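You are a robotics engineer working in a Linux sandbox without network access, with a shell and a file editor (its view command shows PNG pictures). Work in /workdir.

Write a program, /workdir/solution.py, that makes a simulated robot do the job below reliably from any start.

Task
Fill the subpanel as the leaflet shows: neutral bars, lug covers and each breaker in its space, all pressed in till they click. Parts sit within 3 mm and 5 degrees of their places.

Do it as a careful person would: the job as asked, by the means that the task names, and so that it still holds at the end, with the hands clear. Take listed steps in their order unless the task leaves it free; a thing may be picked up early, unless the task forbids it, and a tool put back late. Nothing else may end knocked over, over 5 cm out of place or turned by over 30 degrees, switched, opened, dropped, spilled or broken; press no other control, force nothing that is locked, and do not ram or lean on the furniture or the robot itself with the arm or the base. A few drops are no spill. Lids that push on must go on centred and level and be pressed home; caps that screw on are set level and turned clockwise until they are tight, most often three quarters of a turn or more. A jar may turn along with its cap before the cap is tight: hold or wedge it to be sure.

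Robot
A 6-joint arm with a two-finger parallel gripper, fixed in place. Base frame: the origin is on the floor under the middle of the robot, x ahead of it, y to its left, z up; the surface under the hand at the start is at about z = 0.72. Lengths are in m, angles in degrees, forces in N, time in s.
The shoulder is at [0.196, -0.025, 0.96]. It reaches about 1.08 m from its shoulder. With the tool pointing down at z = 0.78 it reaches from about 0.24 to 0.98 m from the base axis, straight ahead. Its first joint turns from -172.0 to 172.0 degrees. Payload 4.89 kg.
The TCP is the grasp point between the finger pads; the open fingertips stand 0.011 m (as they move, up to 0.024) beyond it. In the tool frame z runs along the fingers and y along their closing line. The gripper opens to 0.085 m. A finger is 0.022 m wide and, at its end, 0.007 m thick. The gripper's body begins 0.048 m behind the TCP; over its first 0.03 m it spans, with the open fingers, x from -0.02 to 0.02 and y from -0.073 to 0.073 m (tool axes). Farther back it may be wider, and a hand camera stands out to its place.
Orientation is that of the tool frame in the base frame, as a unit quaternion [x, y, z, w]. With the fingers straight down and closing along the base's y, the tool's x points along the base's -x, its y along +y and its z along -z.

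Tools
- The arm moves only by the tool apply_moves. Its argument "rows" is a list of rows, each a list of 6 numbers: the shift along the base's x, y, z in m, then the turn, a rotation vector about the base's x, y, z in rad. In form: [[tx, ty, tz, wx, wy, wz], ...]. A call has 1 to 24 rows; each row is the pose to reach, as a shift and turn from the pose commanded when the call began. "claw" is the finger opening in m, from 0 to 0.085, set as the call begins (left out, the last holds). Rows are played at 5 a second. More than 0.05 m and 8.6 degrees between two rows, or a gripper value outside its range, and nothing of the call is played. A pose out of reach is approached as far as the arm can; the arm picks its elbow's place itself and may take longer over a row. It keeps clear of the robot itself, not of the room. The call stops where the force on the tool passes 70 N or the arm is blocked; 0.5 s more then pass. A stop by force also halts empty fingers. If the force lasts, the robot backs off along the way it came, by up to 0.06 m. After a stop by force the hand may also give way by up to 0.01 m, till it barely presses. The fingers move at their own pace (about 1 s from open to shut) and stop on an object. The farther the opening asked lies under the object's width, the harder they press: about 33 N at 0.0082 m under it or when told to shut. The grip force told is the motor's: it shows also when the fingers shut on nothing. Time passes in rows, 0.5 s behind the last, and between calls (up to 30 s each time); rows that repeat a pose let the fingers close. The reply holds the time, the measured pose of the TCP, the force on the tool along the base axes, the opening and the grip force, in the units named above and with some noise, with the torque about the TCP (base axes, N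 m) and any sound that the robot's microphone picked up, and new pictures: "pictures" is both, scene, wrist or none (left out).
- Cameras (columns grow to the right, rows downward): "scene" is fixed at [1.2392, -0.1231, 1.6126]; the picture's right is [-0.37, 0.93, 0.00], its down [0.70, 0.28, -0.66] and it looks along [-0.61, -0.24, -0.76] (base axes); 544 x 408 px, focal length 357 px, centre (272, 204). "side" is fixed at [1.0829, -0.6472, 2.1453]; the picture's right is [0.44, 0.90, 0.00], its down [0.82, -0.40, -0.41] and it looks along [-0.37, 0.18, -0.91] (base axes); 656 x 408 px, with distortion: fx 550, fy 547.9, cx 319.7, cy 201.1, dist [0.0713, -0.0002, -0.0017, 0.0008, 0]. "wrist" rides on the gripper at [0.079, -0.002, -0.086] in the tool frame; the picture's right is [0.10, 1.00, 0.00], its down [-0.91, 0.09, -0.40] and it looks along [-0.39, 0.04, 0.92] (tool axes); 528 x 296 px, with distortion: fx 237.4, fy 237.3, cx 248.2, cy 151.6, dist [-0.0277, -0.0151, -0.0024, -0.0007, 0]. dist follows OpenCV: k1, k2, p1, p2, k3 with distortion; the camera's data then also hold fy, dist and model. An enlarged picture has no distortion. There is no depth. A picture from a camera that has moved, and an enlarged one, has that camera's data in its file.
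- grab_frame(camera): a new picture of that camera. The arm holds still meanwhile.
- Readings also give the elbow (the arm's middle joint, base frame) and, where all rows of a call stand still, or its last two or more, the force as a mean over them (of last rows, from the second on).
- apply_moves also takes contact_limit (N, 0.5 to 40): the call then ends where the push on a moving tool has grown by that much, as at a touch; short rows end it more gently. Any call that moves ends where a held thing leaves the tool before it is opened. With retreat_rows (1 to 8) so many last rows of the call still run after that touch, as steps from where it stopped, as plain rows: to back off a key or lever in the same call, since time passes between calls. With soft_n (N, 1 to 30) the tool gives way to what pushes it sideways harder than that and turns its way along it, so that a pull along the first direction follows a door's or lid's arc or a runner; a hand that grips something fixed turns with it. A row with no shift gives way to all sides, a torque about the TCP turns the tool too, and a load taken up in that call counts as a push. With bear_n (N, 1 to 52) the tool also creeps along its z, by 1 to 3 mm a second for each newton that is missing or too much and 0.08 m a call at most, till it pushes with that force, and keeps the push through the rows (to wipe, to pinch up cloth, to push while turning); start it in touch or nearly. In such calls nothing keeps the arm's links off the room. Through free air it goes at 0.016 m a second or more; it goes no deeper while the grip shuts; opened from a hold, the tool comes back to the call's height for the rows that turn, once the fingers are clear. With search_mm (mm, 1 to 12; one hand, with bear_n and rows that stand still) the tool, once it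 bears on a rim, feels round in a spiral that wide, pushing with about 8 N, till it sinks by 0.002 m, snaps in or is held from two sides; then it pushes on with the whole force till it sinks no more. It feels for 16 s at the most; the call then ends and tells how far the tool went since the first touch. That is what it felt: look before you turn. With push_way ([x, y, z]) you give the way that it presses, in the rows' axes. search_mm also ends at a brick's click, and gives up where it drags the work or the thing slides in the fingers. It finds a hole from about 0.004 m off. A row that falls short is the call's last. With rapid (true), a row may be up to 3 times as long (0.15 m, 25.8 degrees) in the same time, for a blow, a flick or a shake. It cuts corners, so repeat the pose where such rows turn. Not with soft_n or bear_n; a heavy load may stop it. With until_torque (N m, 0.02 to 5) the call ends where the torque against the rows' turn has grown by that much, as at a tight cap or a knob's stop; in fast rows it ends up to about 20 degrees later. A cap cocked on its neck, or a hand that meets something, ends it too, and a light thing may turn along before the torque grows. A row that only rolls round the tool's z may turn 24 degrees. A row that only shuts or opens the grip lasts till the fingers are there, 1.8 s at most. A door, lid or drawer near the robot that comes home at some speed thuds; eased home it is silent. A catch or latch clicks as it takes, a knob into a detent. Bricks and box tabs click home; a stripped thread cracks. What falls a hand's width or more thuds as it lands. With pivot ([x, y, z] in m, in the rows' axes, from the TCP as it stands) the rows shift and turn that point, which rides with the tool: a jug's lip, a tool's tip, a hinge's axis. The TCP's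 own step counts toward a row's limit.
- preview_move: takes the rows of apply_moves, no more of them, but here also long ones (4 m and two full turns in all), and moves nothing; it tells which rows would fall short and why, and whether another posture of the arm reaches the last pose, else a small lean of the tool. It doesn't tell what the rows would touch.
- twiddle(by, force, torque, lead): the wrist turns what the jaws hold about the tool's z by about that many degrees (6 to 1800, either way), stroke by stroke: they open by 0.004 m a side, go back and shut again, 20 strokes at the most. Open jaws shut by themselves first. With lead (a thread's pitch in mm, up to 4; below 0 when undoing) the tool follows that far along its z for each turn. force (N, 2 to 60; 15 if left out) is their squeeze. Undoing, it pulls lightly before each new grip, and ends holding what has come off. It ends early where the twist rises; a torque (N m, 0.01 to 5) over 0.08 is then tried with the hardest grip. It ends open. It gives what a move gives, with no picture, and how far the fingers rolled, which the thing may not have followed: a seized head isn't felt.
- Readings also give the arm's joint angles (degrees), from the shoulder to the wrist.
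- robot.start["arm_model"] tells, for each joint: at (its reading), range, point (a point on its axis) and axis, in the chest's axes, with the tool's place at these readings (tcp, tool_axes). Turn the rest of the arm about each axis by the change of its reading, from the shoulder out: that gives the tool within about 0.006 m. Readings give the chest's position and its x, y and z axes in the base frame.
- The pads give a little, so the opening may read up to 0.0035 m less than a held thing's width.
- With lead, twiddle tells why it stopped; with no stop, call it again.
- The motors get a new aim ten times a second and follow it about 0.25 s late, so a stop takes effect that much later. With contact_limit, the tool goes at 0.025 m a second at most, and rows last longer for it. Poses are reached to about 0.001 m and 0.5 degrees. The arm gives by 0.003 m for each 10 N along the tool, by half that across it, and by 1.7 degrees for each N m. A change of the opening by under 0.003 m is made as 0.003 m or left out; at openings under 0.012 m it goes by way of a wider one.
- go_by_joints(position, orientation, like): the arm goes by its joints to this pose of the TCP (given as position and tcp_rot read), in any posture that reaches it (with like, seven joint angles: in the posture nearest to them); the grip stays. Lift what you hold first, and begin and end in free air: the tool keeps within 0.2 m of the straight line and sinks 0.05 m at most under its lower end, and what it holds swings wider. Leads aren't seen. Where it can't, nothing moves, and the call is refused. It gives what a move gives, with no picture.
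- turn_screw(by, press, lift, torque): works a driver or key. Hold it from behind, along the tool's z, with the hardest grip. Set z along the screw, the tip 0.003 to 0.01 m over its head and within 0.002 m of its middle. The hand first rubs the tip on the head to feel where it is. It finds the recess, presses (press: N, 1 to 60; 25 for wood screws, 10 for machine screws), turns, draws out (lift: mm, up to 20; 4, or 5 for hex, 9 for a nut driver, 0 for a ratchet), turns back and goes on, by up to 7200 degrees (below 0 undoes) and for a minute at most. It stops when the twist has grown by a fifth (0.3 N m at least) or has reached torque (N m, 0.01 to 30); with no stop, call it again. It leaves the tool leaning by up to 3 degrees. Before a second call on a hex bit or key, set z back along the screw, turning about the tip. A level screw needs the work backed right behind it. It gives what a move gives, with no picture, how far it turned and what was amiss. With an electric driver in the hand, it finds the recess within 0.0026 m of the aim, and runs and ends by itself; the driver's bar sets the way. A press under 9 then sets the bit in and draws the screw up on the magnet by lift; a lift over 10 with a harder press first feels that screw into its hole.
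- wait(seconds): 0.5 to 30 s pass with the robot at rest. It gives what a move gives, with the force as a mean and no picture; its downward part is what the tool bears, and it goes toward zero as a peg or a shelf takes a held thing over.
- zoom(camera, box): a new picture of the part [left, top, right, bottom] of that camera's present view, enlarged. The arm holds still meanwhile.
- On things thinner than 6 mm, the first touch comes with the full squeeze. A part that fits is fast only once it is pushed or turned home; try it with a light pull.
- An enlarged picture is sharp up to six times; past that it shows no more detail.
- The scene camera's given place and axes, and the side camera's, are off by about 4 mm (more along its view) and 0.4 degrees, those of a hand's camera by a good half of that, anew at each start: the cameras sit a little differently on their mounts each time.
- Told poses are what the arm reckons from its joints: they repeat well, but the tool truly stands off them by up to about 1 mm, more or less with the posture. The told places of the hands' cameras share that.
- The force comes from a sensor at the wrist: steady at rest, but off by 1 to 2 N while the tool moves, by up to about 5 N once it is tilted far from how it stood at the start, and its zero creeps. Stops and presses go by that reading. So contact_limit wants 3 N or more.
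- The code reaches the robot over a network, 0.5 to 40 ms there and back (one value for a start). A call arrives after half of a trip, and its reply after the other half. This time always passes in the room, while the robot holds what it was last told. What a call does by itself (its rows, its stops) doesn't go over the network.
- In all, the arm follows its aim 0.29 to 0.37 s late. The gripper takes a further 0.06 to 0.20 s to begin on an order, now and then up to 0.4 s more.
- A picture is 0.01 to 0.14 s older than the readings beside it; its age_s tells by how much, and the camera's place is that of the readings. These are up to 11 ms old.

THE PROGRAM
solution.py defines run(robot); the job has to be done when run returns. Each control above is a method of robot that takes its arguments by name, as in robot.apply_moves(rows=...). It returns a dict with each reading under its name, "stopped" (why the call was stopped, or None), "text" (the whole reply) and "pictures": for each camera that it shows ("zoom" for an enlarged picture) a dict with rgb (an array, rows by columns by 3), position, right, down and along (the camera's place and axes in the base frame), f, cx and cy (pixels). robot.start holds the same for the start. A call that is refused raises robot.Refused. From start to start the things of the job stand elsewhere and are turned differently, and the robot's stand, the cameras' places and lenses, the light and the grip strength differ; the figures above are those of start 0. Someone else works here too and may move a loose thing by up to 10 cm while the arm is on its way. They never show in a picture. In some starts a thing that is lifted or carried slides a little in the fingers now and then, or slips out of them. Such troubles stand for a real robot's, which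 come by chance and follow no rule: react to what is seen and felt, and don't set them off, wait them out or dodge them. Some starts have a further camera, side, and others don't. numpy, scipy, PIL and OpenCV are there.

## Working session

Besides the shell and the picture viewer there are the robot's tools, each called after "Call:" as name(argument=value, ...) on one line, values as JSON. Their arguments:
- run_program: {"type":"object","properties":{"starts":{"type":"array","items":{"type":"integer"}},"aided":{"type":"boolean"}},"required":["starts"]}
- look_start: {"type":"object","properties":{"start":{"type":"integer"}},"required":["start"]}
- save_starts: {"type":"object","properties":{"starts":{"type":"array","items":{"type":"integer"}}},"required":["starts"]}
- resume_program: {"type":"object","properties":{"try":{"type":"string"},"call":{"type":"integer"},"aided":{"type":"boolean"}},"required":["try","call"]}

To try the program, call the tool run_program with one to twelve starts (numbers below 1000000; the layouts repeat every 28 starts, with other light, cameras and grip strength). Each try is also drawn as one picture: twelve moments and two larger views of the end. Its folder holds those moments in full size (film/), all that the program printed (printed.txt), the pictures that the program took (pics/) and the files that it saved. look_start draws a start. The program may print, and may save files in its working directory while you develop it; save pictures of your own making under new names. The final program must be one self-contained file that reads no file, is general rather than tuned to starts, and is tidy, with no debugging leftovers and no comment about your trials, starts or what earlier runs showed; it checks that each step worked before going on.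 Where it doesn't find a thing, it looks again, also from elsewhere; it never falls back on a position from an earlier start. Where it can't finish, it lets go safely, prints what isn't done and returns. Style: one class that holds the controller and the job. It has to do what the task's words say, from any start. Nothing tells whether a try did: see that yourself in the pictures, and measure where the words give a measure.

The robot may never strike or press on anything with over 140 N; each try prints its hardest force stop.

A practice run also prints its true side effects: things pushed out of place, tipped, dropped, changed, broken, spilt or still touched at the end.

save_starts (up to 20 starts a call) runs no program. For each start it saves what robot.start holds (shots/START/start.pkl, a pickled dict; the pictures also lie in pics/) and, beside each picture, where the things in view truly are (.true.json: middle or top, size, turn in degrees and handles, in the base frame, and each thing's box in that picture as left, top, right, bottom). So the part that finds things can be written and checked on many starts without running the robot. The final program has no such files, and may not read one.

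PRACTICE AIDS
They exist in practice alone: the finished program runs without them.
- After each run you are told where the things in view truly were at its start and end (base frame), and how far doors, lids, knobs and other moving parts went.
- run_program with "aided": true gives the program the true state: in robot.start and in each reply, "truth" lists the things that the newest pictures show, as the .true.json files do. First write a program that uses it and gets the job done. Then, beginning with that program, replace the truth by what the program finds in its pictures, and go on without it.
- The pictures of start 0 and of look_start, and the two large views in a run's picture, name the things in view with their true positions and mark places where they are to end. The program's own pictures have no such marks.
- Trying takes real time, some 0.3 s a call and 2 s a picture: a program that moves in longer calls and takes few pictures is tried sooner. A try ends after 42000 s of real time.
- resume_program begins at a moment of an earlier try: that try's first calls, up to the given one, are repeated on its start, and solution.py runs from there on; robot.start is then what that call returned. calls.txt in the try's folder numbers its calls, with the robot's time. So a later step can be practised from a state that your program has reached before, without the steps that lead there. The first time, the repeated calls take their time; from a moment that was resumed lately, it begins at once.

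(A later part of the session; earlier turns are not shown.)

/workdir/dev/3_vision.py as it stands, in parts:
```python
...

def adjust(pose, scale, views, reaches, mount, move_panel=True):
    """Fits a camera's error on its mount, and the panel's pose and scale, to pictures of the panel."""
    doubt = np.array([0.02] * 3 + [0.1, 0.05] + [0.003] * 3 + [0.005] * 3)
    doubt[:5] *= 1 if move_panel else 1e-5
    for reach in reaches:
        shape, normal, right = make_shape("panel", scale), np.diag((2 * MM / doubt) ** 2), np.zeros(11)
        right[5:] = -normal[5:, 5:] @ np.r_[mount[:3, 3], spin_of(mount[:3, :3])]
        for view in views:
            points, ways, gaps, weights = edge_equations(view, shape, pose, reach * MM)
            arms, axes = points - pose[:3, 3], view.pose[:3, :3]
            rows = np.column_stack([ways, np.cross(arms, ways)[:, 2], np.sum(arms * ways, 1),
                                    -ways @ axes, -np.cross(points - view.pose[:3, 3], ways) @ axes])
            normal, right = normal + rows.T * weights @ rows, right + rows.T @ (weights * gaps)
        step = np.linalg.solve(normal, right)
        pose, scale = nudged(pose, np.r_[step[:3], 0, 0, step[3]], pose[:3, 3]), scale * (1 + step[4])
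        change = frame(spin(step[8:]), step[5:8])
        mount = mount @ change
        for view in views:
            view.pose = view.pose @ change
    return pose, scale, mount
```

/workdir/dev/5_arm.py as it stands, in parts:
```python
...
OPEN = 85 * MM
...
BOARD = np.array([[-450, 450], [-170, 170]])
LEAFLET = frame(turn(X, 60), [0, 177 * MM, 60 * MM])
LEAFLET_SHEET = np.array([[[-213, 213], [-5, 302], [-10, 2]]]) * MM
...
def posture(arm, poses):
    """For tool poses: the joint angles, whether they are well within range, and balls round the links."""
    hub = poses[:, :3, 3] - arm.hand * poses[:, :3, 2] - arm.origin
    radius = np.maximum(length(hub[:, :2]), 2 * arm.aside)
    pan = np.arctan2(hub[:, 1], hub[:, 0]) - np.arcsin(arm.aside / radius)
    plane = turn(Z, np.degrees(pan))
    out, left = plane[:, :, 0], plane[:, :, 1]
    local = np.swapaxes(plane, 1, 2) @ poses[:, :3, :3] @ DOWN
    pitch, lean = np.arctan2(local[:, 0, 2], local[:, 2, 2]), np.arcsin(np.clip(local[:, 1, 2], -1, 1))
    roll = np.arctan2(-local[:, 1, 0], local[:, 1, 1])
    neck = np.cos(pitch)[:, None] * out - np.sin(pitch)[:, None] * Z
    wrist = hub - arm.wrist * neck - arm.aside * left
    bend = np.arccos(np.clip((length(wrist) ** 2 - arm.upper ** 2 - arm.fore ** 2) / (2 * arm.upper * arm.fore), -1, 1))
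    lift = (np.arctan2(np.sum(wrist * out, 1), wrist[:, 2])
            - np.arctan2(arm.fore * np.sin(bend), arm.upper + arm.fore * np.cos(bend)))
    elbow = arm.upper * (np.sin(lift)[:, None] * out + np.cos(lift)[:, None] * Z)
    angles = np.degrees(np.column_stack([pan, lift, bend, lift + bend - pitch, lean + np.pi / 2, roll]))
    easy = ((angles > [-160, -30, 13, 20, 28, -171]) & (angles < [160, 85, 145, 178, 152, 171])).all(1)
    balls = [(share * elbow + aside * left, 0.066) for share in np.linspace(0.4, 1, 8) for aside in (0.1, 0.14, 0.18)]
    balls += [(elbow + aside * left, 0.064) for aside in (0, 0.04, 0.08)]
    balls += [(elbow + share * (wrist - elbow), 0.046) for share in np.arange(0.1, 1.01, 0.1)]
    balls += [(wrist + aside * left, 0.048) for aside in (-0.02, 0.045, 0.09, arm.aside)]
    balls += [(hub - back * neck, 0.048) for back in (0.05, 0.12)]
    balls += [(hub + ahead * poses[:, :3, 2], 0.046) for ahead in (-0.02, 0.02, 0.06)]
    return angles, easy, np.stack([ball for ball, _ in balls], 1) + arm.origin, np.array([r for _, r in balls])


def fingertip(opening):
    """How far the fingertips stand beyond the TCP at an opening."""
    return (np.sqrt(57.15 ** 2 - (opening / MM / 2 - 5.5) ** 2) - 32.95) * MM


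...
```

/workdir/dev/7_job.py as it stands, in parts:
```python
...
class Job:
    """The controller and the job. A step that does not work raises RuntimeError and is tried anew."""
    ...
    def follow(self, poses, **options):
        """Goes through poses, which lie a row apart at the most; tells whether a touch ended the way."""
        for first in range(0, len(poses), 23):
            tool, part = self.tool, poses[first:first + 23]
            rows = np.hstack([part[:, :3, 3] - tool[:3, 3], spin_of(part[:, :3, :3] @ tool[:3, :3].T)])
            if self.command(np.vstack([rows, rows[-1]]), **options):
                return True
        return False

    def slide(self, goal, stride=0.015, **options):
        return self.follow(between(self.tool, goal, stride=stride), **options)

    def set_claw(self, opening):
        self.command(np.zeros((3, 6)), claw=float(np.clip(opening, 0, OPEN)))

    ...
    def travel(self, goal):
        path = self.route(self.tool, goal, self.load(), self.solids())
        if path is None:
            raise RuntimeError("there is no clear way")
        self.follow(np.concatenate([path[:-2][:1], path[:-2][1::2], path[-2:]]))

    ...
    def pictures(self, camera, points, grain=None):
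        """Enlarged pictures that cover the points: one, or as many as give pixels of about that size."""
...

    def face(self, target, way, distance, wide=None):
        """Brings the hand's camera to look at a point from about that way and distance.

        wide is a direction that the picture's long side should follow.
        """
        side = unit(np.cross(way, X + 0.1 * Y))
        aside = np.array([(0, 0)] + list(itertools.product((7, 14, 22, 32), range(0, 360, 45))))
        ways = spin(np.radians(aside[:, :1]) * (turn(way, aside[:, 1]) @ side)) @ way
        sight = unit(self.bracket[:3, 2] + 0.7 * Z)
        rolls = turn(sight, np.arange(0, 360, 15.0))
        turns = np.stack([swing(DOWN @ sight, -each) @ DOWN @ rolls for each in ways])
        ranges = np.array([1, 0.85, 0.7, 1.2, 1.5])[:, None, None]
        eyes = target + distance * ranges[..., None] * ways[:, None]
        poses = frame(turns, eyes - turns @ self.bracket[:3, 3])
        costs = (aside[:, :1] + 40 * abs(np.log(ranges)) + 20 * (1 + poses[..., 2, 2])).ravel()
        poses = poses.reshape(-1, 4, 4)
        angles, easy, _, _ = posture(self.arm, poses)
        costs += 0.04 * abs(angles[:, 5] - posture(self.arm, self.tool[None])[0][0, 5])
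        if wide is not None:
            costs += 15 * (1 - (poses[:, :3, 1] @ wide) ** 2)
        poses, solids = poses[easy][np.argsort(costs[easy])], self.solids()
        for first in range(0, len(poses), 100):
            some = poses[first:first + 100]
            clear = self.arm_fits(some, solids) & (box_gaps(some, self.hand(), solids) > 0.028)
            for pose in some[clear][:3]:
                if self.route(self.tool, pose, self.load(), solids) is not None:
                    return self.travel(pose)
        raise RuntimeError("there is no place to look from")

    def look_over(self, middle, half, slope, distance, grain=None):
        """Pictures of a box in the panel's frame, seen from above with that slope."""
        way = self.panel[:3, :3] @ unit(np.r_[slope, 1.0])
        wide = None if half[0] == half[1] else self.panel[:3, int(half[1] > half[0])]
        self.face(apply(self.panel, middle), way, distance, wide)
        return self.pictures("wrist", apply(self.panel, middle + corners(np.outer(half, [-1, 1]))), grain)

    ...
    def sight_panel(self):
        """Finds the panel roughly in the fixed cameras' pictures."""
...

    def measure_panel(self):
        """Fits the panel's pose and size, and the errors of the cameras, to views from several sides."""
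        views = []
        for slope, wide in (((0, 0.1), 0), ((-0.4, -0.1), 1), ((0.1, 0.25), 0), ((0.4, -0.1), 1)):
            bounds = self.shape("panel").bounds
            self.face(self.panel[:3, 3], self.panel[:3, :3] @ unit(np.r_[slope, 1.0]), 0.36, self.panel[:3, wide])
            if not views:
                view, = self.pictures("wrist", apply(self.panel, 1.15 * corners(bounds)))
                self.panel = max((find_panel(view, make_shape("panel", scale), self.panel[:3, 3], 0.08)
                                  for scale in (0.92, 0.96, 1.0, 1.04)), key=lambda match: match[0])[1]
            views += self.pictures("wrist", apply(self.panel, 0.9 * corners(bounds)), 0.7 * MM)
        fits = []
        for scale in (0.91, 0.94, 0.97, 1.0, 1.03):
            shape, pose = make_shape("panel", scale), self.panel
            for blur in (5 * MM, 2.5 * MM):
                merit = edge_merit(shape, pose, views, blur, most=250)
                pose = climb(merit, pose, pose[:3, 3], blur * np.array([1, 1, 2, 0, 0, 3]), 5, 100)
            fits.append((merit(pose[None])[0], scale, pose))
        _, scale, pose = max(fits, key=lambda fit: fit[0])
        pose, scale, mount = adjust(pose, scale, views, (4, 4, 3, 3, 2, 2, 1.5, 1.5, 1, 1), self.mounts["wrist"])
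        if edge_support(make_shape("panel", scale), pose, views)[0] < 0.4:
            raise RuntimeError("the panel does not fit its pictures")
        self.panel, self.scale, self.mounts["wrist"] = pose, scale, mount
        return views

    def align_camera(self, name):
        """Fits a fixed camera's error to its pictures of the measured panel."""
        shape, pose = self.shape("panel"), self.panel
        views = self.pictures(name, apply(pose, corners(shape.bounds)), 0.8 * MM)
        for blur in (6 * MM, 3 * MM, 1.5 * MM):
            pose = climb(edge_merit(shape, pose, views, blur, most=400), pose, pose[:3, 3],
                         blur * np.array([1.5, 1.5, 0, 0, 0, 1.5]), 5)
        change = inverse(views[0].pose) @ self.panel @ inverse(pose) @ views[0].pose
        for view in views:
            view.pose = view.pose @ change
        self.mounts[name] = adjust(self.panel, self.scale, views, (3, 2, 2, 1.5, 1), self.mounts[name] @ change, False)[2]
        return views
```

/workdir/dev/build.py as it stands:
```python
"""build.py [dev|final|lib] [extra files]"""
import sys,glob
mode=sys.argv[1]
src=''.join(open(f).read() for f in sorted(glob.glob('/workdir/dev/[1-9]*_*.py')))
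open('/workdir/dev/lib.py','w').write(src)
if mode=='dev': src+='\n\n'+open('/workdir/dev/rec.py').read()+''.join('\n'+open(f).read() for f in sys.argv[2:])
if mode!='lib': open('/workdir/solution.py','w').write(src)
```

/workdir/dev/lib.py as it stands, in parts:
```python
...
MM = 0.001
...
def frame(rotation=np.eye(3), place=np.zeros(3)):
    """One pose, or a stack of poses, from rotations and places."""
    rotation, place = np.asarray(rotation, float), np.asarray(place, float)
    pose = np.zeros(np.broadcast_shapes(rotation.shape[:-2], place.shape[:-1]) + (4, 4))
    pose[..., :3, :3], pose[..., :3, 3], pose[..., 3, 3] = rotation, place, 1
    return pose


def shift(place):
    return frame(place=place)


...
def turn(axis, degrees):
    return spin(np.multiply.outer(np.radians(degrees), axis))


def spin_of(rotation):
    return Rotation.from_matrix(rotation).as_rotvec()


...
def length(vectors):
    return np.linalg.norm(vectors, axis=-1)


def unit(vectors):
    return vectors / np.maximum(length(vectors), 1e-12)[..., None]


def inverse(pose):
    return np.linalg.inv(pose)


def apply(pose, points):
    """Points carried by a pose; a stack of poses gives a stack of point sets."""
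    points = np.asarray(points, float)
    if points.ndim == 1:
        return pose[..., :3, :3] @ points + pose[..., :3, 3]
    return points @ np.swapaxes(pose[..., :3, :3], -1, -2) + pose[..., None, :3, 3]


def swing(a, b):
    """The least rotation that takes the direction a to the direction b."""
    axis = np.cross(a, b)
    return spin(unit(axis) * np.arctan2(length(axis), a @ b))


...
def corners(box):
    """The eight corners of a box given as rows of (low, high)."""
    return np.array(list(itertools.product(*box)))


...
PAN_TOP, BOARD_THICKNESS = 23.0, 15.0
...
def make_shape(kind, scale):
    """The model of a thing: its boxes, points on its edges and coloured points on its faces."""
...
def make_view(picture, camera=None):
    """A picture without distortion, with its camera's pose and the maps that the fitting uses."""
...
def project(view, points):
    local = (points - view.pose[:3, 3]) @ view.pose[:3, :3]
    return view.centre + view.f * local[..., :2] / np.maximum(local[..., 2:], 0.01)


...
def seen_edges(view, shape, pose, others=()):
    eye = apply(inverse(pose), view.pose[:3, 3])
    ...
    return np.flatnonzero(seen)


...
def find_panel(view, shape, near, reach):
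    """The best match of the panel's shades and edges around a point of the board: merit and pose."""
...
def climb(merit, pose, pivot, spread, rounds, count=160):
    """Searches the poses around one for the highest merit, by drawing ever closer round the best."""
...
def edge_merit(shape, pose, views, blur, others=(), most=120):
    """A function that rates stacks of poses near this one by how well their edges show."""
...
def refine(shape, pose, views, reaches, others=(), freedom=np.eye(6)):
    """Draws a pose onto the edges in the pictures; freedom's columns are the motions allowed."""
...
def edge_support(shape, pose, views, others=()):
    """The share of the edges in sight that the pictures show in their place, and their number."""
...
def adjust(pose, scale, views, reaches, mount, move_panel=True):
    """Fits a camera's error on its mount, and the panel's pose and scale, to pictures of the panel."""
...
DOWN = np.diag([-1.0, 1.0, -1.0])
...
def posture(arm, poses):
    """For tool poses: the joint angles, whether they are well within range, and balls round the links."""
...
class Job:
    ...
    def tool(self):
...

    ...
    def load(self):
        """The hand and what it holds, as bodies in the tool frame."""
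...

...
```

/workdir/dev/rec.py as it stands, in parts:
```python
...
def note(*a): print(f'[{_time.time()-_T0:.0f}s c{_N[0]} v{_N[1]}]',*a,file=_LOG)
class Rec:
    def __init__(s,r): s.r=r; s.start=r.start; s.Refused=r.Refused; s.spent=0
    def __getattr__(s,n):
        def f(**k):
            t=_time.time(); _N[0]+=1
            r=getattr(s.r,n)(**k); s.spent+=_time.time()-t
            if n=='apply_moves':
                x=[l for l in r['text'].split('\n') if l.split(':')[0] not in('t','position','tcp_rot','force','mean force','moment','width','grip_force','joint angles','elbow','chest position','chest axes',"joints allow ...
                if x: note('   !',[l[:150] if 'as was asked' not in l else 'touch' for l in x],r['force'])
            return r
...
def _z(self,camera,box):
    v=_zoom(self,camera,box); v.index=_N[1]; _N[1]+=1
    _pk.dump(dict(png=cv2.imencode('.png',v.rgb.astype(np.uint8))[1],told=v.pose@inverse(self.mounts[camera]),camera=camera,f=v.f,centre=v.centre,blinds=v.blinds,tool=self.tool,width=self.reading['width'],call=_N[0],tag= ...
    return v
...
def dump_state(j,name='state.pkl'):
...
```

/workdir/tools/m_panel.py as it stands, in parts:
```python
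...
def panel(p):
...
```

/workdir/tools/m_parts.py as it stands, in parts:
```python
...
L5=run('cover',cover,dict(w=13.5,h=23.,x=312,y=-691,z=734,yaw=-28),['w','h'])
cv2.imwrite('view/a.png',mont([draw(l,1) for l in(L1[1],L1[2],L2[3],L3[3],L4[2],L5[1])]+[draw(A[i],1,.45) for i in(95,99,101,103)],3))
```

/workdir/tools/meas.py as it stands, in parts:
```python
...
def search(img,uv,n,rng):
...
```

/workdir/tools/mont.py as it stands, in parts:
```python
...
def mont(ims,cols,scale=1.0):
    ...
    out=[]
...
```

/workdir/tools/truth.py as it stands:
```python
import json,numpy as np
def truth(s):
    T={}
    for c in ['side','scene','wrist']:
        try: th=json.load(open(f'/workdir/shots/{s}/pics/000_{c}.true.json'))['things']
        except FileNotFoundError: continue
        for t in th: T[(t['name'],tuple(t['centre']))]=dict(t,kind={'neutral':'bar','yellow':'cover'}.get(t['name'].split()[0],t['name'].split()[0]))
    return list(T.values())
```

```bash
cd /workdir && python3 - <<'E'
import pickle,sys,re,collections
sys.path.insert(0,'/workdir/dev')
from lib import *
np.set_printoptions(precision=1,suppress=True,linewidth=200)
arm,out=pickle.load(open('/workdir/runs/008_start16/probe.pkl','rb'))
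good=[];bad=[];other=[]
for path,t in out:
    if t.startswith('every'): good+=list(path); continue
    m=re.search(r'\(row (\d+): ([^;]*);',t)
    if not m: print(t); continue
    k=int(m.group(1))-1
    good+=list(path[:k])
    if 'body' in m.group(2): bad.append(path[k])
    else: other.append((path[k],m.group(2)))
print(collections.Counter(o[1] for o in other))
good=np.array(good);bad=np.array(bad)
ag,_,bg,_=posture(arm,good); ab,eb,bb,_=posture(arm,bad)
im=np.full((700,1400,3),255,np.uint8)
def px(a): return int((a[0]+160)*4),int((a[1]+30)*6)
for a in ag: cv2.circle(im,px(a),2,(0,160,0),-1)
for a in ab: cv2.circle(im,px(a),3,(0,0,255),-1)
for x in range(-160,20,20): cv2.putText(im,str(x),(px((x,0))[0],690),0,.4,(0,0,0)); cv2.line(im,(px((x,0))[0],0),(px((x,0))[0],700),(200,200,200))
for y in range(-20,80,10): cv2.putText(im,str(y),(0,px((0,y))[1]),0,.4,(0,0,0))
def px2(a): return int(750+(a[3])*3),int((a[4])*3.5)
for a in ag: cv2.circle(im,px2(a),2,(0,160,0),-1)
for a in ab:
    if a[0]>-105: cv2.circle(im,px2(a),3,(0,0,255),-1); print(a)
cv2.imwrite('view/a.png',im)
for p,w in other[:200]:
    a,e,_,_=posture(arm,p[None])
    if '7' not in w: print(a,e,w)
E
```

```text
Counter({'joint 6 at its end (1 is at the shoulder)': 82, 'joint 3 at its end (1 is at the shoulder)': 3})
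[-104.    22.9   99.1   97.6  109.5  106. ]
[-104.7   11.3  111.8  140.1  129.    86.1]
[-31.5  43.8  63.2 104.  151.7  82.7]
[ -71.8   43.3   60.7  118.2  149.9 -150.4]
[[-112.1   33.1  100.6  127.    61.4   99. ]] [ True] joint 6 at its end (1 is at the shoulder)
[[-105.3   38.6   54.5  119.7  108.    99.7]] [ True] joint 6 at its end (1 is at the shoulder)
[[-85.4  15.9  76.3  68.4  97.  121.3]] [ True] joint 6 at its end (1 is at the shoulder)
[[-88.9  -2.2 107.1 111.9  91.2 101.2]] [ True] joint 6 at its end (1 is at the shoulder)
[[-94.6  60.8  50.  114.1 137.1  92.6]] [ True] joint 3 at its end (1 is at the shoulder)
[[-86.8  18.   97.6  97.8  65.2  95.9]] [ True] joint 6 at its end (1 is at the shoulder)
[[-43.9  57.8  43.7 100.1  52.6 162.8]] [ True] joint 6 at its end (1 is at the shoulder)
[[-93.2  15.3 118.8 154.7  79.6 104.4]] [ True] joint 6 at its end (1 is at the shoulder)
[[-94.9  18.   84.4  69.9 122.  129.8]] [ True] joint 6 at its end (1 is at the shoulder)
[[-103.2   47.5   71.2  101.9   74.6   76.7]] [ True] joint 6 at its end (1 is at the shoulder)
[[-93.2  38.1  92.4 128.9  94.6 106.9]] [ True] joint 6 at its end (1 is at the shoulder)
[[-102.7   41.2   95.7  154.5   86.3   93.6]] [ True] joint 6 at its end (1 is at the shoulder)
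[[-118.3   78.8   15.3   54.8  107.9   81.9]] [ True] joint 6 at its end (1 is at the shoulder)
[[-79.3  27.9 106.9 129.8  94.7 109. ]] [ True] joint 6 at its end (1 is at the shoulder)
[[-77.2   8.   89.2  58.6  44.5  94.3]] [ True] joint 6 at its end (1 is at the shoulder)
[[-86.6  60.1  48.7  99.7  96.6 126.2]] [ True] joint 6 at its end (1 is at the shoulder)
[[-97.6  42.7  85.1 128.1  90.3 109.7]] [ True] joint 6 at its end (1 is at the shoulder)
[[-76.5  26.9 108.7 135.3  89.7 118.2]] [ True] joint 6 at its end (1 is at the shoulder)
[[-97.9  34.5  58.8  84.7  93.8 106.4]] [ True] joint 6 at its end (1 is at the shoulder)
[[-94.   25.9 107.5 151.2  84.8 120.3]] [ True] joint 6 at its end (1 is at the shoulder)
[[-112.8    1.3  108.2  105.8   95.8  102.4]] [ True] joint 6 at its end (1 is at the shoulder)
[[-59.    3.  111.4 117.8  71.4 126.1]] [ True] joint 6 at its end (1 is at the shoulder)
[[-95.9  13.2  81.1  96.3 122.   98.1]] [ True] joint 6 at its end (1 is at the shoulder)
[[-78.7  17.6  85.6 111.9 126.2 114.5]] [ True] joint 6 at its end (1 is at the shoulder)
[[-97.4  12.6  80.3  98.5  91.2 105.6]] [ True] joint 6 at its end (1 is at the shoulder)
[[-94.8  18.4 105.8 120.2  89.8 103.5]] [ True] joint 6 at its end (1 is at the shoulder)
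[[-22.4  66.2  66.3 162.6 126.2 159.6]] [ True] joint 6 at its end (1 is at the shoulder)
[[-94.5  38.8  55.6 103.6 109.1  85.4]] [ True] joint 6 at its end (1 is at the shoulder)
[[-85.4  24.5  79.9 111.3 107.4  98.8]] [ True] joint 6 at its end (1 is at the shoulder)
[[-64.3   2.4 102.7 105.2  57.1 121.3]] [ True] joint 6 at its end (1 is at the shoulder)
[[-96.6  10.6 120.6 140.8  93.8 117.9]] [ True] joint 6 at its end (1 is at the shoulder)
[[-117.    12.9  133.5  154.2   67.7   99.9]] [ True] joint 6 at its end (1 is at the shoulder)
[[-60.2  36.1  81.2 144.1  77.3 144.9]] [ True] joint 6 at its end (1 is at the shoulder)
[[-106.3   15.4  109.6  134.1   87.4   77.9]] [ True] joint 6 at its end (1 is at the shoulder)
[[-94.3  30.8 104.6 116.7 116.2 120.2]] [ True] joint 6 at its end (1 is at the shoulder)
[[-91.9  36.8  48.5  79.3  88.8 110.6]] [ True] joint 6 at its end (1 is at the shoulder)
[[-49.9  47.   83.  131.1 125.7 133.4]] [ True] joint 6 at its end (1 is at the shoulder)
[[-106.6   45.8   60.   140.    85.5   92.3]] [ True] joint 6 at its end (1 is at the shoulder)
[[-97.   44.6  51.3  78.6  79.3  94.9]] [ True] joint 6 at its end (1 is at the shoulder)
[[-96.3  23.  120.6 144.8  80.5 114.5]] [ True] joint 6 at its end (1 is at the shoulder)
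[[-86.6  50.8  67.1 129.  115.6  92.7]] [ True] joint 6 at its end (1 is at the shoulder)
[[-99.6  31.6  86.5 130.6  84.4  85.2]] [ True] joint 6 at its end (1 is at the shoulder)
[[-71.7   4.5 133.8 160.8 115.1 126.6]] [ True] joint 6 at its end (1 is at the shoulder)
[[-84.9  45.8  39.7  75.1 101.6 130.3]] [ True] joint 6 at its end (1 is at the shoulder)
[[-41.4  37.1  67.2 102.7  88.8 160.4]] [ True] joint 6 at its end (1 is at the shoulder)
[[-54.4  50.   32.1  84.8  88.9 147.9]] [ True] joint 6 at its end (1 is at the shoulder)
[[-100.4   64.7   19.7   66.4   41.    72.2]] [ True] joint 3 at its end (1 is at the shoulder)
[[-76.   25.1 102.4  99.5 140.1 137.5]] [ True] joint 6 at its end (1 is at the shoulder)
[[-102.9   21.4   92.    80.9   82.2   95.6]] [ True] joint 6 at its end (1 is at the shoulder)
[[-86.2  45.6  58.3 102.   42.  113.1]] [ True] joint 6 at its end (1 is at the shoulder)
[[-62.8  -1.  106.8 114.1  65.9 141.8]] [ True] joint 6 at its end (1 is at the shoulder)
[[-115.6   62.7   68.9  169.3  113.1   85.3]] [ True] joint 6 at its end (1 is at the shoulder)
[[-98.8   8.9  96.3  96.9  76.5  84.1]] [ True] joint 6 at its end (1 is at the shoulder)
[[-50.7  -1.3  99.   98.1  89.5 165.1]] [ True] joint 6 at its end (1 is at the shoulder)
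[[-81.1  64.3  23.7  89.7 114.6 123.7]] [ True] joint 3 at its end (1 is at the shoulder)
[[-107.6   49.5   47.6   57.7   68.9   96.9]] [ True] joint 6 at its end (1 is at the shoulder)
[[-108.    55.4   48.8   78.8   61.7   68.6]] [ True] joint 6 at its end (1 is at the shoulder)
[[-69.1  15.1  73.8  67.   60.3 107.3]] [ True] joint 6 at its end (1 is at the shoulder)
[[-97.3  24.4 113.3 151.   87.2  84.8]] [ True] joint 6 at its end (1 is at the shoulder)
[[-97.2 -14.7 125.  148.8  76.9 107.6]] [ True] joint 6 at its end (1 is at the shoulder)
[[-103.5   -3.3  100.2  104.6   96.6   78.8]] [ True] joint 6 at its end (1 is at the shoulder)
[[-99.5  30.7 106.6 111.3  50.4  99.1]] [ True] joint 6 at its end (1 is at the shoulder)
[[  19.7   10.8  109.7  158.3   91.3 -162.6]] [ True] joint 6 at its end (1 is at the shoulder)
[[-85.1  46.1  63.   74.7  94.6 122.6]] [ True] joint 6 at its end (1 is at the shoulder)
[[-102.3   -2.7  122.6  145.7   75.2   91.2]] [ True] joint 6 at its end (1 is at the shoulder)
[[-116.5   43.1   67.4  113.8   85.5   92.2]] [ True] joint 6 at its end (1 is at the shoulder)
[[-88.   38.1  65.8 105.8  93.7 118. ]] [ True] joint 6 at its end (1 is at the shoulder)
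[[-106.3   29.8  100.3  140.4   81.    82.6]] [ True] joint 6 at its end (1 is at the shoulder)
[[-81.7  50.9  86.6 149.2 123.6 114. ]] [ True] joint 6 at its end (1 is at the shoulder)
[[-93.   41.4  85.2  79.8 101.9  98.7]] [ True] joint 6 at its end (1 is at the shoulder)
[[-107.9   48.    64.1  100.8   95.3   94. ]] [ True] joint 6 at its end (1 is at the shoulder)
[[-73.3  31.   93.5 116.7  88.5 121.4]] [ True] joint 6 at its end (1 is at the shoulder)
[[-103.2   17.9  134.1  162.2   92.2   85.6]] [ True] joint 6 at its end (1 is at the shoulder)
[[-102.1   -2.   121.6  114.4   51.3   76.7]] [ True] joint 6 at its end (1 is at the shoulder)
[[-90.6  20.7 127.5 161.1  92.5 108. ]] [ True] joint 6 at its end (1 is at the shoulder)
[[-31.8   0.9 105.3 124.5 108.6 147.3]] [ True] joint 6 at its end (1 is at the shoulder)
[[-93.8  43.5  54.4  81.9 116.8 114.5]] [ True] joint 6 at its end (1 is at the shoulder)
[[-78.9  17.1  81.4  96.1 101.5 116. ]] [ True] joint 6 at its end (1 is at the shoulder)
[[-94.2   0.9 113.1 122.4  88.2  90.8]] [ True] joint 6 at its end (1 is at the shoulder)
[[-85.    9.6 116.3 122.9  43.3 129.1]] [ True] joint 6 at its end (1 is at the shoulder)
[[-24.9  16.9 105.7 128.   71.9 163.1]] [ True] joint 6 at its end (1 is at the shoulder)
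[[-82.9  55.4  56.9 118.7 103.1 108.1]] [ True] joint 6 at its end (1 is at the shoulder)
[[-95.   43.3  93.6 157.3 124.4  82.9]] [ True] joint 6 at its end (1 is at the shoulder)
[[-105.4   28.6   86.1  120.8   82.1   92.9]] [ True] joint 6 at its end (1 is at the shoulder)
[[-39.   48.7  82.7 139.   93.1 145.6]] [ True] joint 6 at its end (1 is at the shoulder)
```

View /workdir/view/a.png

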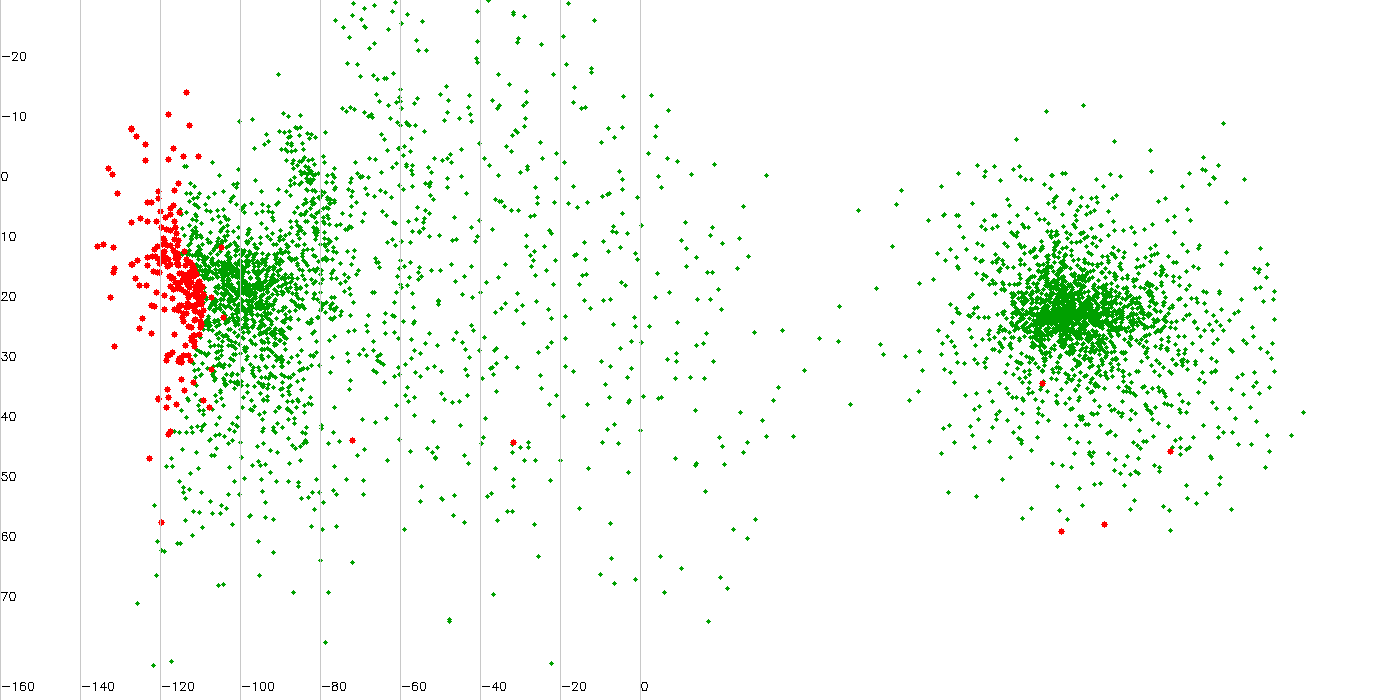

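```bash
cd /workdir && python3 - <<'E'
import pickle,sys,re,collections
sys.path.insert(0,'/workdir/dev');sys.path.insert(0,'/workdir/tools')
from lib import *
from truth import truth
np.set_printoptions(precision=3,suppress=True,linewidth=200)
arm,out=pickle.load(open('/workdir/runs/008_start16/probe.pkl','rb'))
good=[];bad=[]
for path,t in out:
    if t.startswith('every'): good+=list(path); continue
    m=re.search(r'\(row (\d+): ([^;]*);',t); k=int(m.group(1))-1
    good+=list(path[:k])
    if 'body' in m.group(2): bad.append(path[k])
ag,_,bg,R=posture(arm,np.array(good)); ab,_,bb,_=posture(arm,np.array(bad))
k=(ab[:,0]<-100)&(ab[:,5]<70); bb=bb[k]; ab=ab[k]; bg=bg[ag[:,0]<-100]
res=[]
for x in np.arange(-.2,0.0,.01):
  for y in np.arange(-.35,-.05,.01):
    for zt in (1.3,1.4,1.6):
        def d(b): return (np.sqrt((b[...,0]-x)**2+(b[...,1]-y)**2+np.maximum(b[...,2]-zt,0)**2)-R).min(1)
        g,b=d(bg),d(bb)
        for r in np.arange(0,.1,.005): res.append(((g<r).sum()+(b>r).sum(),x,y,zt,r,b.max()))
res.sort(); print(len(bb),len(bg)); print(np.array(res[:8]))
P=np.array([t['centre'] for s in range(28) for t in truth(s)])
a=posture(arm,frame(DOWN,P))[0]; print(np.sort(a[:,0])[:12],np.sort(a[:,0])[-4:])
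E
```

```text
219 547
[[27.    -0.12  -0.1    1.4    0.075  0.115]
 [27.    -0.12  -0.1    1.6    0.075  0.115]
 [30.    -0.11  -0.1    1.4    0.065  0.11 ]
 [30.    -0.11  -0.1    1.6    0.065  0.11 ]
 [32.    -0.13  -0.1    1.4    0.085  0.121]
 [32.    -0.13  -0.1    1.6    0.085  0.121]
 [38.    -0.09  -0.11   1.4    0.045  0.091]
 [38.    -0.09  -0.11   1.6    0.045  0.091]]
[-103.542 -102.563 -100.451  -99.424  -99.155  -98.945  -98.74   -97.875  -96.199  -96.022  -95.823  -95.551] [-4.584 -4.336 -4.09  -3.856]
```

```bash
cd /workdir && cat > tools/dv.py <<'E'
"""dev helpers: load recorded views, draw overlays"""
import pickle,sys,time
sys.path.insert(0,'/workdir/dev');sys.path.insert(0,'/workdir/tools')
from lib import *
from truth import truth
from mont import mont
np.set_printoptions(precision=2,suppress=True,linewidth=200)
def raw(run):
    out=[]
    with open(f'/workdir/runs/{run}/views.pkl','rb') as f:
        while True:
            try: out.append(pickle.load(f))
            except Exception: return out
def state(run): return pickle.load(open(f'/workdir/runs/{run}/state.pkl','rb'))
def toview(d,mounts=None):
    rgb=cv2.imdecode(d['png'],1); T=d['told']
    v=make_view(dict(rgb=rgb,right=T[:3,0],down=T[:3,1],along=T[:3,2],position=T[:3,3],f=d['f'],cx=d['centre'][0]+.5,cy=d['centre'][1]+.5),d['camera'])
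    if mounts: v.pose=v.pose@mounts[d['camera']]
    v.blinds=d['blinds']; v.tag=d['tag']; v.tool=d['tool']; v.width=d['width']
    return v
def draw(v,items,g=.75,z=1,others=()):
    im=(255*(v.rgb[...,::-1]/255)**g).astype(np.uint8).copy()
    if z!=1: im=cv2.resize(im,None,fx=z,fy=z,interpolation=cv2.INTER_CUBIC)
    for it in items:
        sh,P=it[:2]; col=it[2] if len(it)>2 else (0,255,0)
        c=seen_edges(v,sh,P,others)
        for p in (project(v,apply(P,sh.edges[c]))+.5)*z-.5: cv2.circle(im,(int(p[0]*8),int(p[1]*8)),5,col,-1,cv2.LINE_AA,3)
    return im
def save(ims,cols,scale=1,name='a'): cv2.imwrite(f'/workdir/view/{name}.png',mont(ims,cols,scale))
E
python3 - <<'E'
import sys; sys.path.insert(0,'/workdir/tools')
from dv import *
r='007_start16'; S=state(r); V=[toview(d,S['mounts']) for d in raw(r) if d['tag']=='panel' and d['camera']=='wrist']
sh=make_shape('panel',S['scale'])
save([draw(v,[(sh,S['panel'])]) for v in V[:6]],3)
E
```

```text
(no output)
```

View /workdir/view/a.png

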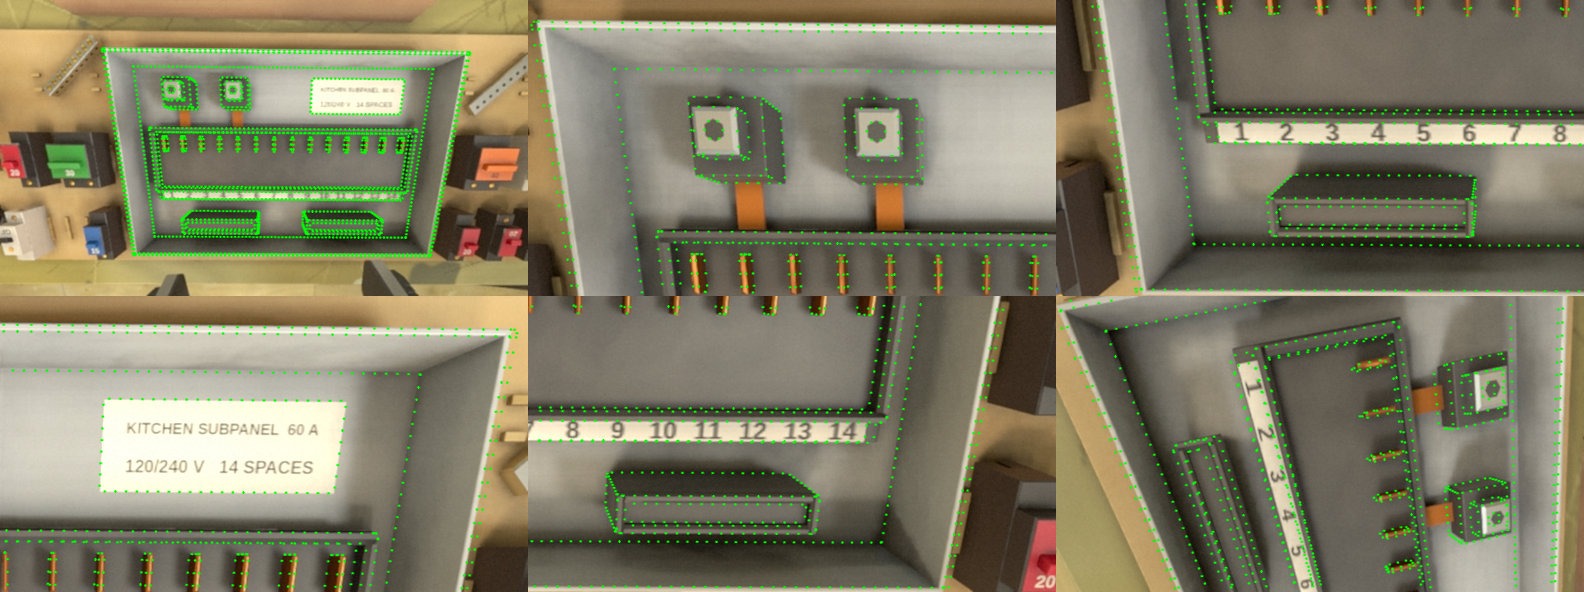

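```bash
cd /workdir && python3 - <<'E'
import sys; sys.path.insert(0,'/workdir/tools')
from dv import *
r='007_start16'; S=state(r); D=[d for d in raw(r) if d['tag']=='panel' and d['camera']=='wrist']
V=[toview(d,S['mounts']) for d in D[1:]]
pose,scale,m=S['panel'],S['scale'],S['mounts']['wrist']
for k in range(5):
    t=time.time(); pose,scale,m=adjust(pose,scale,V,(4,3,2,1) if k<4 else (1,1,1),m)
    print(pose[:3,3]*1000,scale,m[:3,3]*1000,np.degrees(spin_of(m[:3,:3])),edge_support(make_shape('panel',scale),pose,V),time.time()-t)
V=[toview(d) for d in D[1:]]
stops=[list(g) for _,g in itertools.groupby(V,lambda v:tuple(v.tool[:3,3]))]
sh=make_shape('panel',.97); v=toview(D[0]); _,P0=find_panel(v,make_shape('panel',.92),np.r_[S['panel'][:2,3],.735],.08)
A=[];b=[]
for W in stops:
    P=P0;t=time.time()
    for blur in (6*MM,3*MM): P=climb(edge_merit(sh,P,W,blur,most=250),P,P[:3,3],blur*np.array([1.5,1.5,3,0,0,3]),6,120)
    P=refine(sh,P,W,(4,3,2,2,1,1)); print(P[:3,3]*1000,edge_support(sh,P,W),time.time()-t)
    e=W[0].pose[:3,3]; A.append(np.c_[np.eye(3),e-P[:3,3]]); b.append(e)
x=np.linalg.lstsq(np.vstack(A),np.hstack(b))[0]; print(x[:3]*1000,x[3]*.97)
print([ (t['size'],t.get('foot_top_z')) for t in truth(16) if t['kind']=='red'])
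E
```

```text
[ 558.26 -522.48  722.88] 0.9133814966162721 [-0.31 -3.23  0.42] [-0.17 -0.28 -0.17] (np.float64(0.5443878762885591), 8174) 0.5214025974273682
[ 558.08 -522.97  723.93] 0.9177160047657532 [-1.65 -2.36 -2.18] [-0.17 -0.2  -0.08] (np.float64(0.6372579253904201), 7974) 0.40734338760375977
[ 558.23 -523.36  724.81] 0.9180490664152612 [-2.35 -1.73 -3.06] [-0.17 -0.13 -0.04] (np.float64(0.6695941040591968), 7973) 0.4079909324645996
[ 558.23 -523.4   724.85] 0.9179897026707257 [-2.44 -1.77 -3.08] [-0.19 -0.12 -0.03] (np.float64(0.670682085975728), 7976) 0.41014575958251953
[ 558.24 -523.4   724.98] 0.9172385478327745 [-2.43 -1.57 -2.86] [-0.15 -0.12 -0.03] (np.float64(0.6694110987647361), 7974) 0.3171651363372803
[ 563.42 -522.83  701.51] (np.float64(0.7061314461487397), 2063) 0.19513845443725586
[ 562.83 -512.55  703.55] (np.float64(0.6986818594011387), 1923) 0.10943341255187988
[ 563.3  -528.2   701.45] (np.float64(0.6413034317484997), 2034) 0.1930370330810547
[ 551.44 -530.33  702.03] (np.float64(0.6720857551372791), 1956) 0.11432504653930664
[ 559.86 -522.54  728.37] 0.9022628175854097
[([0.023, 0.07, 0.063], [0.728, 0.791]), ([0.023, 0.07, 0.063], [0.728, 0.791]), ([0.023, 0.07, 0.063], [0.728, 0.791]), ([0.023, 0.07, 0.063], [0.728, 0.791])]
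```

```bash
cd /workdir && python3 - <<'E'
import re
p='dev/5_arm.py'; s=open(p).read()
s=s.replace('''LEAFLET = frame(''','''POST = np.array([-0.18, -0.1])  # on the robot's stand, from the first joint's axis
LEAFLET = frame(''',1)
s=s.replace("easy = ((angles > [-160, -30, 13, 20, 28, -171]) & (angles < [160, 85, 145, 178, 152, 171])).all(1)\n","easy = ((angles > [-120, -30, 13, 20, 28, -171]) & (angles < [160, 85, 145, 178, 143, 171])).all(1)\n")
s=s.replace('''    return angles, easy, np.stack([ball for ball, _ in balls], 1) + arm.origin, np.array([r for _, r in balls])
''','''    centres, radii = np.stack([ball for ball, _ in balls], 1), np.array([radius for _, radius in balls])
    easy &= (length(centres[..., :2] - POST) - radii).min(1) > 0.087
    return angles, easy, centres + arm.origin, radii
''')
open(p,'w').write(s)
p='dev/7_job.py'; s=open(p).read()
s=s.replace("for first in range(0, len(poses), 23):\n            tool, part = self.tool, poses[first:first + 23]","for first in range(0, len(poses), 21):\n            tool, part = self.tool, poses[first:first + 21]")
s=s.replace('''    def face(self, target, way, distance, wide=None):''','''    def face(self, target, way, distance, headings=()):''')
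s=s.replace("wide is a direction that the picture's long side should follow.","headings are directions, to one of which the camera's side of the hand should turn.")
s=s.replace('''        if wide is not None:
            costs += 15 * (1 - (poses[:, :3, 1] @ wide) ** 2)''','''        if len(headings):
            costs += 25 * (1 - (poses[:, :3, 0] @ np.transpose(headings)).max(1))''')
s=s.replace('''        wide = None if half[0] == half[1] else self.panel[:3, int(half[1] > half[0])]
        self.face(apply(self.panel, middle), way, distance, wide)''','''        short = self.panel[:3, int(half[1] < half[0])]
        self.face(apply(self.panel, middle), way, distance, () if half[0] == half[1] else (short, -short))''')
i=s.index('    def measure_panel(self):')
s=s[:i]+'''    def measure_panel(self):
        """Fits the panel's pose and size, and the hand camera's error, to views from all sides."""
        views, sights = [], []
        for x, slope, distance, heading in ((0, (0, 0.1), 0.36, Y), (-0.1, (0.35, 0), 0.23, X),
                                            (0.1, (-0.2, 0), 0.3, X), (0, (0, -0.25), 0.28, -Y),
                                            (0.1, (-0.35, 0), 0.23, -X), (-0.1, (0.2, 0), 0.3, -X)):
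            shape, axes = self.shape("panel"), self.panel[:3, :3]
            self.face(apply(self.panel, x * X), axes @ unit(np.r_[slope, 1.0]), distance, [axes @ heading])
            if not views:
                view, = self.pictures("wrist", apply(self.panel, 1.15 * corners(shape.bounds)))
                (_, self.panel), self.scale = max(
                    ((find_panel(view, make_shape("panel", scale), self.panel[:3, 3], 0.08), scale)
                     for scale in (0.88, 0.92, 0.96, 1.0, 1.04)), key=lambda match: match[0][0])
            shape, pose = self.shape("panel"), self.panel
            stop = self.pictures("wrist", apply(pose, corners(shape.bounds)), 0.8 * MM)
            for blur in (8 * MM, 4 * MM, 2 * MM):
                pose = climb(edge_merit(shape, pose, stop, blur, most=400), pose, pose[:3, 3],
                             blur * np.array([1.2, 1.2, 2, 0, 0, 3]), 6)
            sights.append((stop[0].pose[:3, 3], refine(shape, pose, stop, (3, 2, 2, 1, 1))))
            views += stop
        rays = np.vstack([np.column_stack([np.eye(3), eye - pose[:3, 3]]) for eye, pose in sights])
        *place, growth = np.linalg.lstsq(rays, np.hstack([eye for eye, _ in sights]), rcond=None)[0]
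        along = unit(sum(pose[:3, 0] for _, pose in sights) * [1, 1, 0])
        pose, scale, mount = adjust(frame(swing(X, along), place), self.scale * growth, views,
                                    np.repeat((5, 4, 3, 2, 1), 4), self.mounts["wrist"])
        if edge_support(make_shape("panel", scale), pose, views)[0] < 0.4:
            raise RuntimeError("the panel does not fit its pictures")
        self.panel, self.scale = pose, scale
        self.panel, self.scale, self.mounts["wrist"] = adjust(pose, scale, views, (2, 2, 1.5, 1, 1, 1), mount,
                                                              self.feel_panel())
        return views

    def feel_panel(self):
        """The height of the panel, from a light touch on the floor of its row of spaces."""
        depth = PAN_TOP * self.scale * MM + fingertip(0)
        touch = self.panel @ frame(turn(Z, -90) @ DOWN, [0, -12 * MM, depth])
        self.set_claw(0)
        self.travel(shift(0.09 * Z) @ touch)
        self.slide(shift(10 * MM * Z) @ touch, contact_limit=5)
        if not self.slide(shift(-10 * MM * Z) @ touch, MM, contact_limit=3.5):
            raise RuntimeError("the panel is not where it was seen")
        height = self.tool[2, 3] - depth
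        self.slide(shift(0.1 * Z) @ touch)
        self.set_claw(OPEN)
        return height
'''
open(p,'w').write(s)
p='dev/3_vision.py'; s=open(p).read()
s=s.replace('''def adjust(pose, scale, views, reaches, mount, move_panel=True):
    """Fits a camera's error on its mount, and the panel's pose and scale, to pictures of the panel."""
    doubt = np.array([0.02] * 3 + [0.1, 0.05] + [0.003] * 3 + [0.005] * 3)
    doubt[:5] *= 1 if move_panel else 1e-5
''','''def adjust(pose, scale, views, reaches, mount, height=None):
    """Fits the panel's pose and scale, and the camera's error on its mount, to pictures of the panel.

    height is the panel's height where that is known by touch.
    """
    doubt = np.array([0.02, 0.02, 0.02 if height is None else 1e-6, 0.1, 0.05] + [0.0015] * 3 + [0.0025] * 3)
''')
s=s.replace('''        right[5:] = -normal[5:, 5:] @ np.r_[mount[:3, 3], spin_of(mount[:3, :3])]
''','''        right[2] = 0 if height is None else normal[2, 2] * (height - pose[2, 3])
        right[5:] = -normal[5:, 5:] @ np.r_[mount[:3, 3], spin_of(mount[:3, :3])]
''')
open(p,'w').write(s)
p='dev/rec.py'; s=open(p).read()
s=s.replace("            if n=='apply_moves':","            if r.get('truth') is not None: s.truth=r['truth']\n            if n=='apply_moves':").replace("s.spent=0","s.spent=0; s.truth=None").replace("tag=getattr(self,'tag','')","tag=getattr(self,'tag',''),truth=self.robot.truth")
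open(p,'w').write(s)
E
cat > dev/x_survey.py <<'E'
def run(robot):
    j=Job(Rec(robot))
    try:
        j.sight_panel(); note('coarse',j.panel[:3,3]*1000)
        fp=j.feel_panel
        def f():
            z=j.panel[2,3]; h=fp(); note('seen',z*1000,j.scale,'felt',h*1000); return h
        j.feel_panel=f
        j.tag='panel'; V=j.measure_panel(); m=j.mounts['wrist']
        note('panel',j.panel[:3,3]*1000,np.degrees(spin_of(j.panel[:3,:3]))[2],j.scale,m[:3,3]*1000,np.degrees(spin_of(m[:3,:3])),edge_support(j.shape('panel'),j.panel,V))
        j.tag='leaflet'; F=j.panel@LEAFLET; pts=apply(F,corners([[.095,.205],[.025,.105],[0,0]]))
        j.face(pts.mean(0),unit(F[:3,2]+1.2*Z),.24,[j.panel[:3,1],-j.panel[:3,1]]); j.pictures('wrist',pts)
        for side in(1,-1):
            for y in(-.07,.19):
                for slope in((0,0),(-.35*side,.15),(.15*side,.4)):
                    j.tag=f'survey {side} {y}'
                    V=j.look_over(np.array([side*.4,y,.01]),[.2,.15,0],slope,.38,.7*MM)
                    e=apply(inverse(j.panel),V[0].pose[:3,3])-[side*.4,y,0]
                    note(j.tag,slope,e[:2]/e[2],e[2],len(V))
        for x in(-.11,.11):
            for slope in((-.3,-.1),(.3,-.1)):
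                j.tag='front'; V=j.look_over(np.array([x,-.165,.01]),[.14,.06,0],slope,.28,.7*MM)
                e=apply(inverse(j.panel),V[0].pose[:3,3])-[x,-.165,0]; note(j.tag,e[:2]/e[2],e[2],len(V))
    except Exception: note(_tb.format_exc()); print('failed')
    note('done',j.robot.spent); dump_state(j)
E
python3 dev/build.py dev dev/x_survey.py
```

```text
(no output)
```

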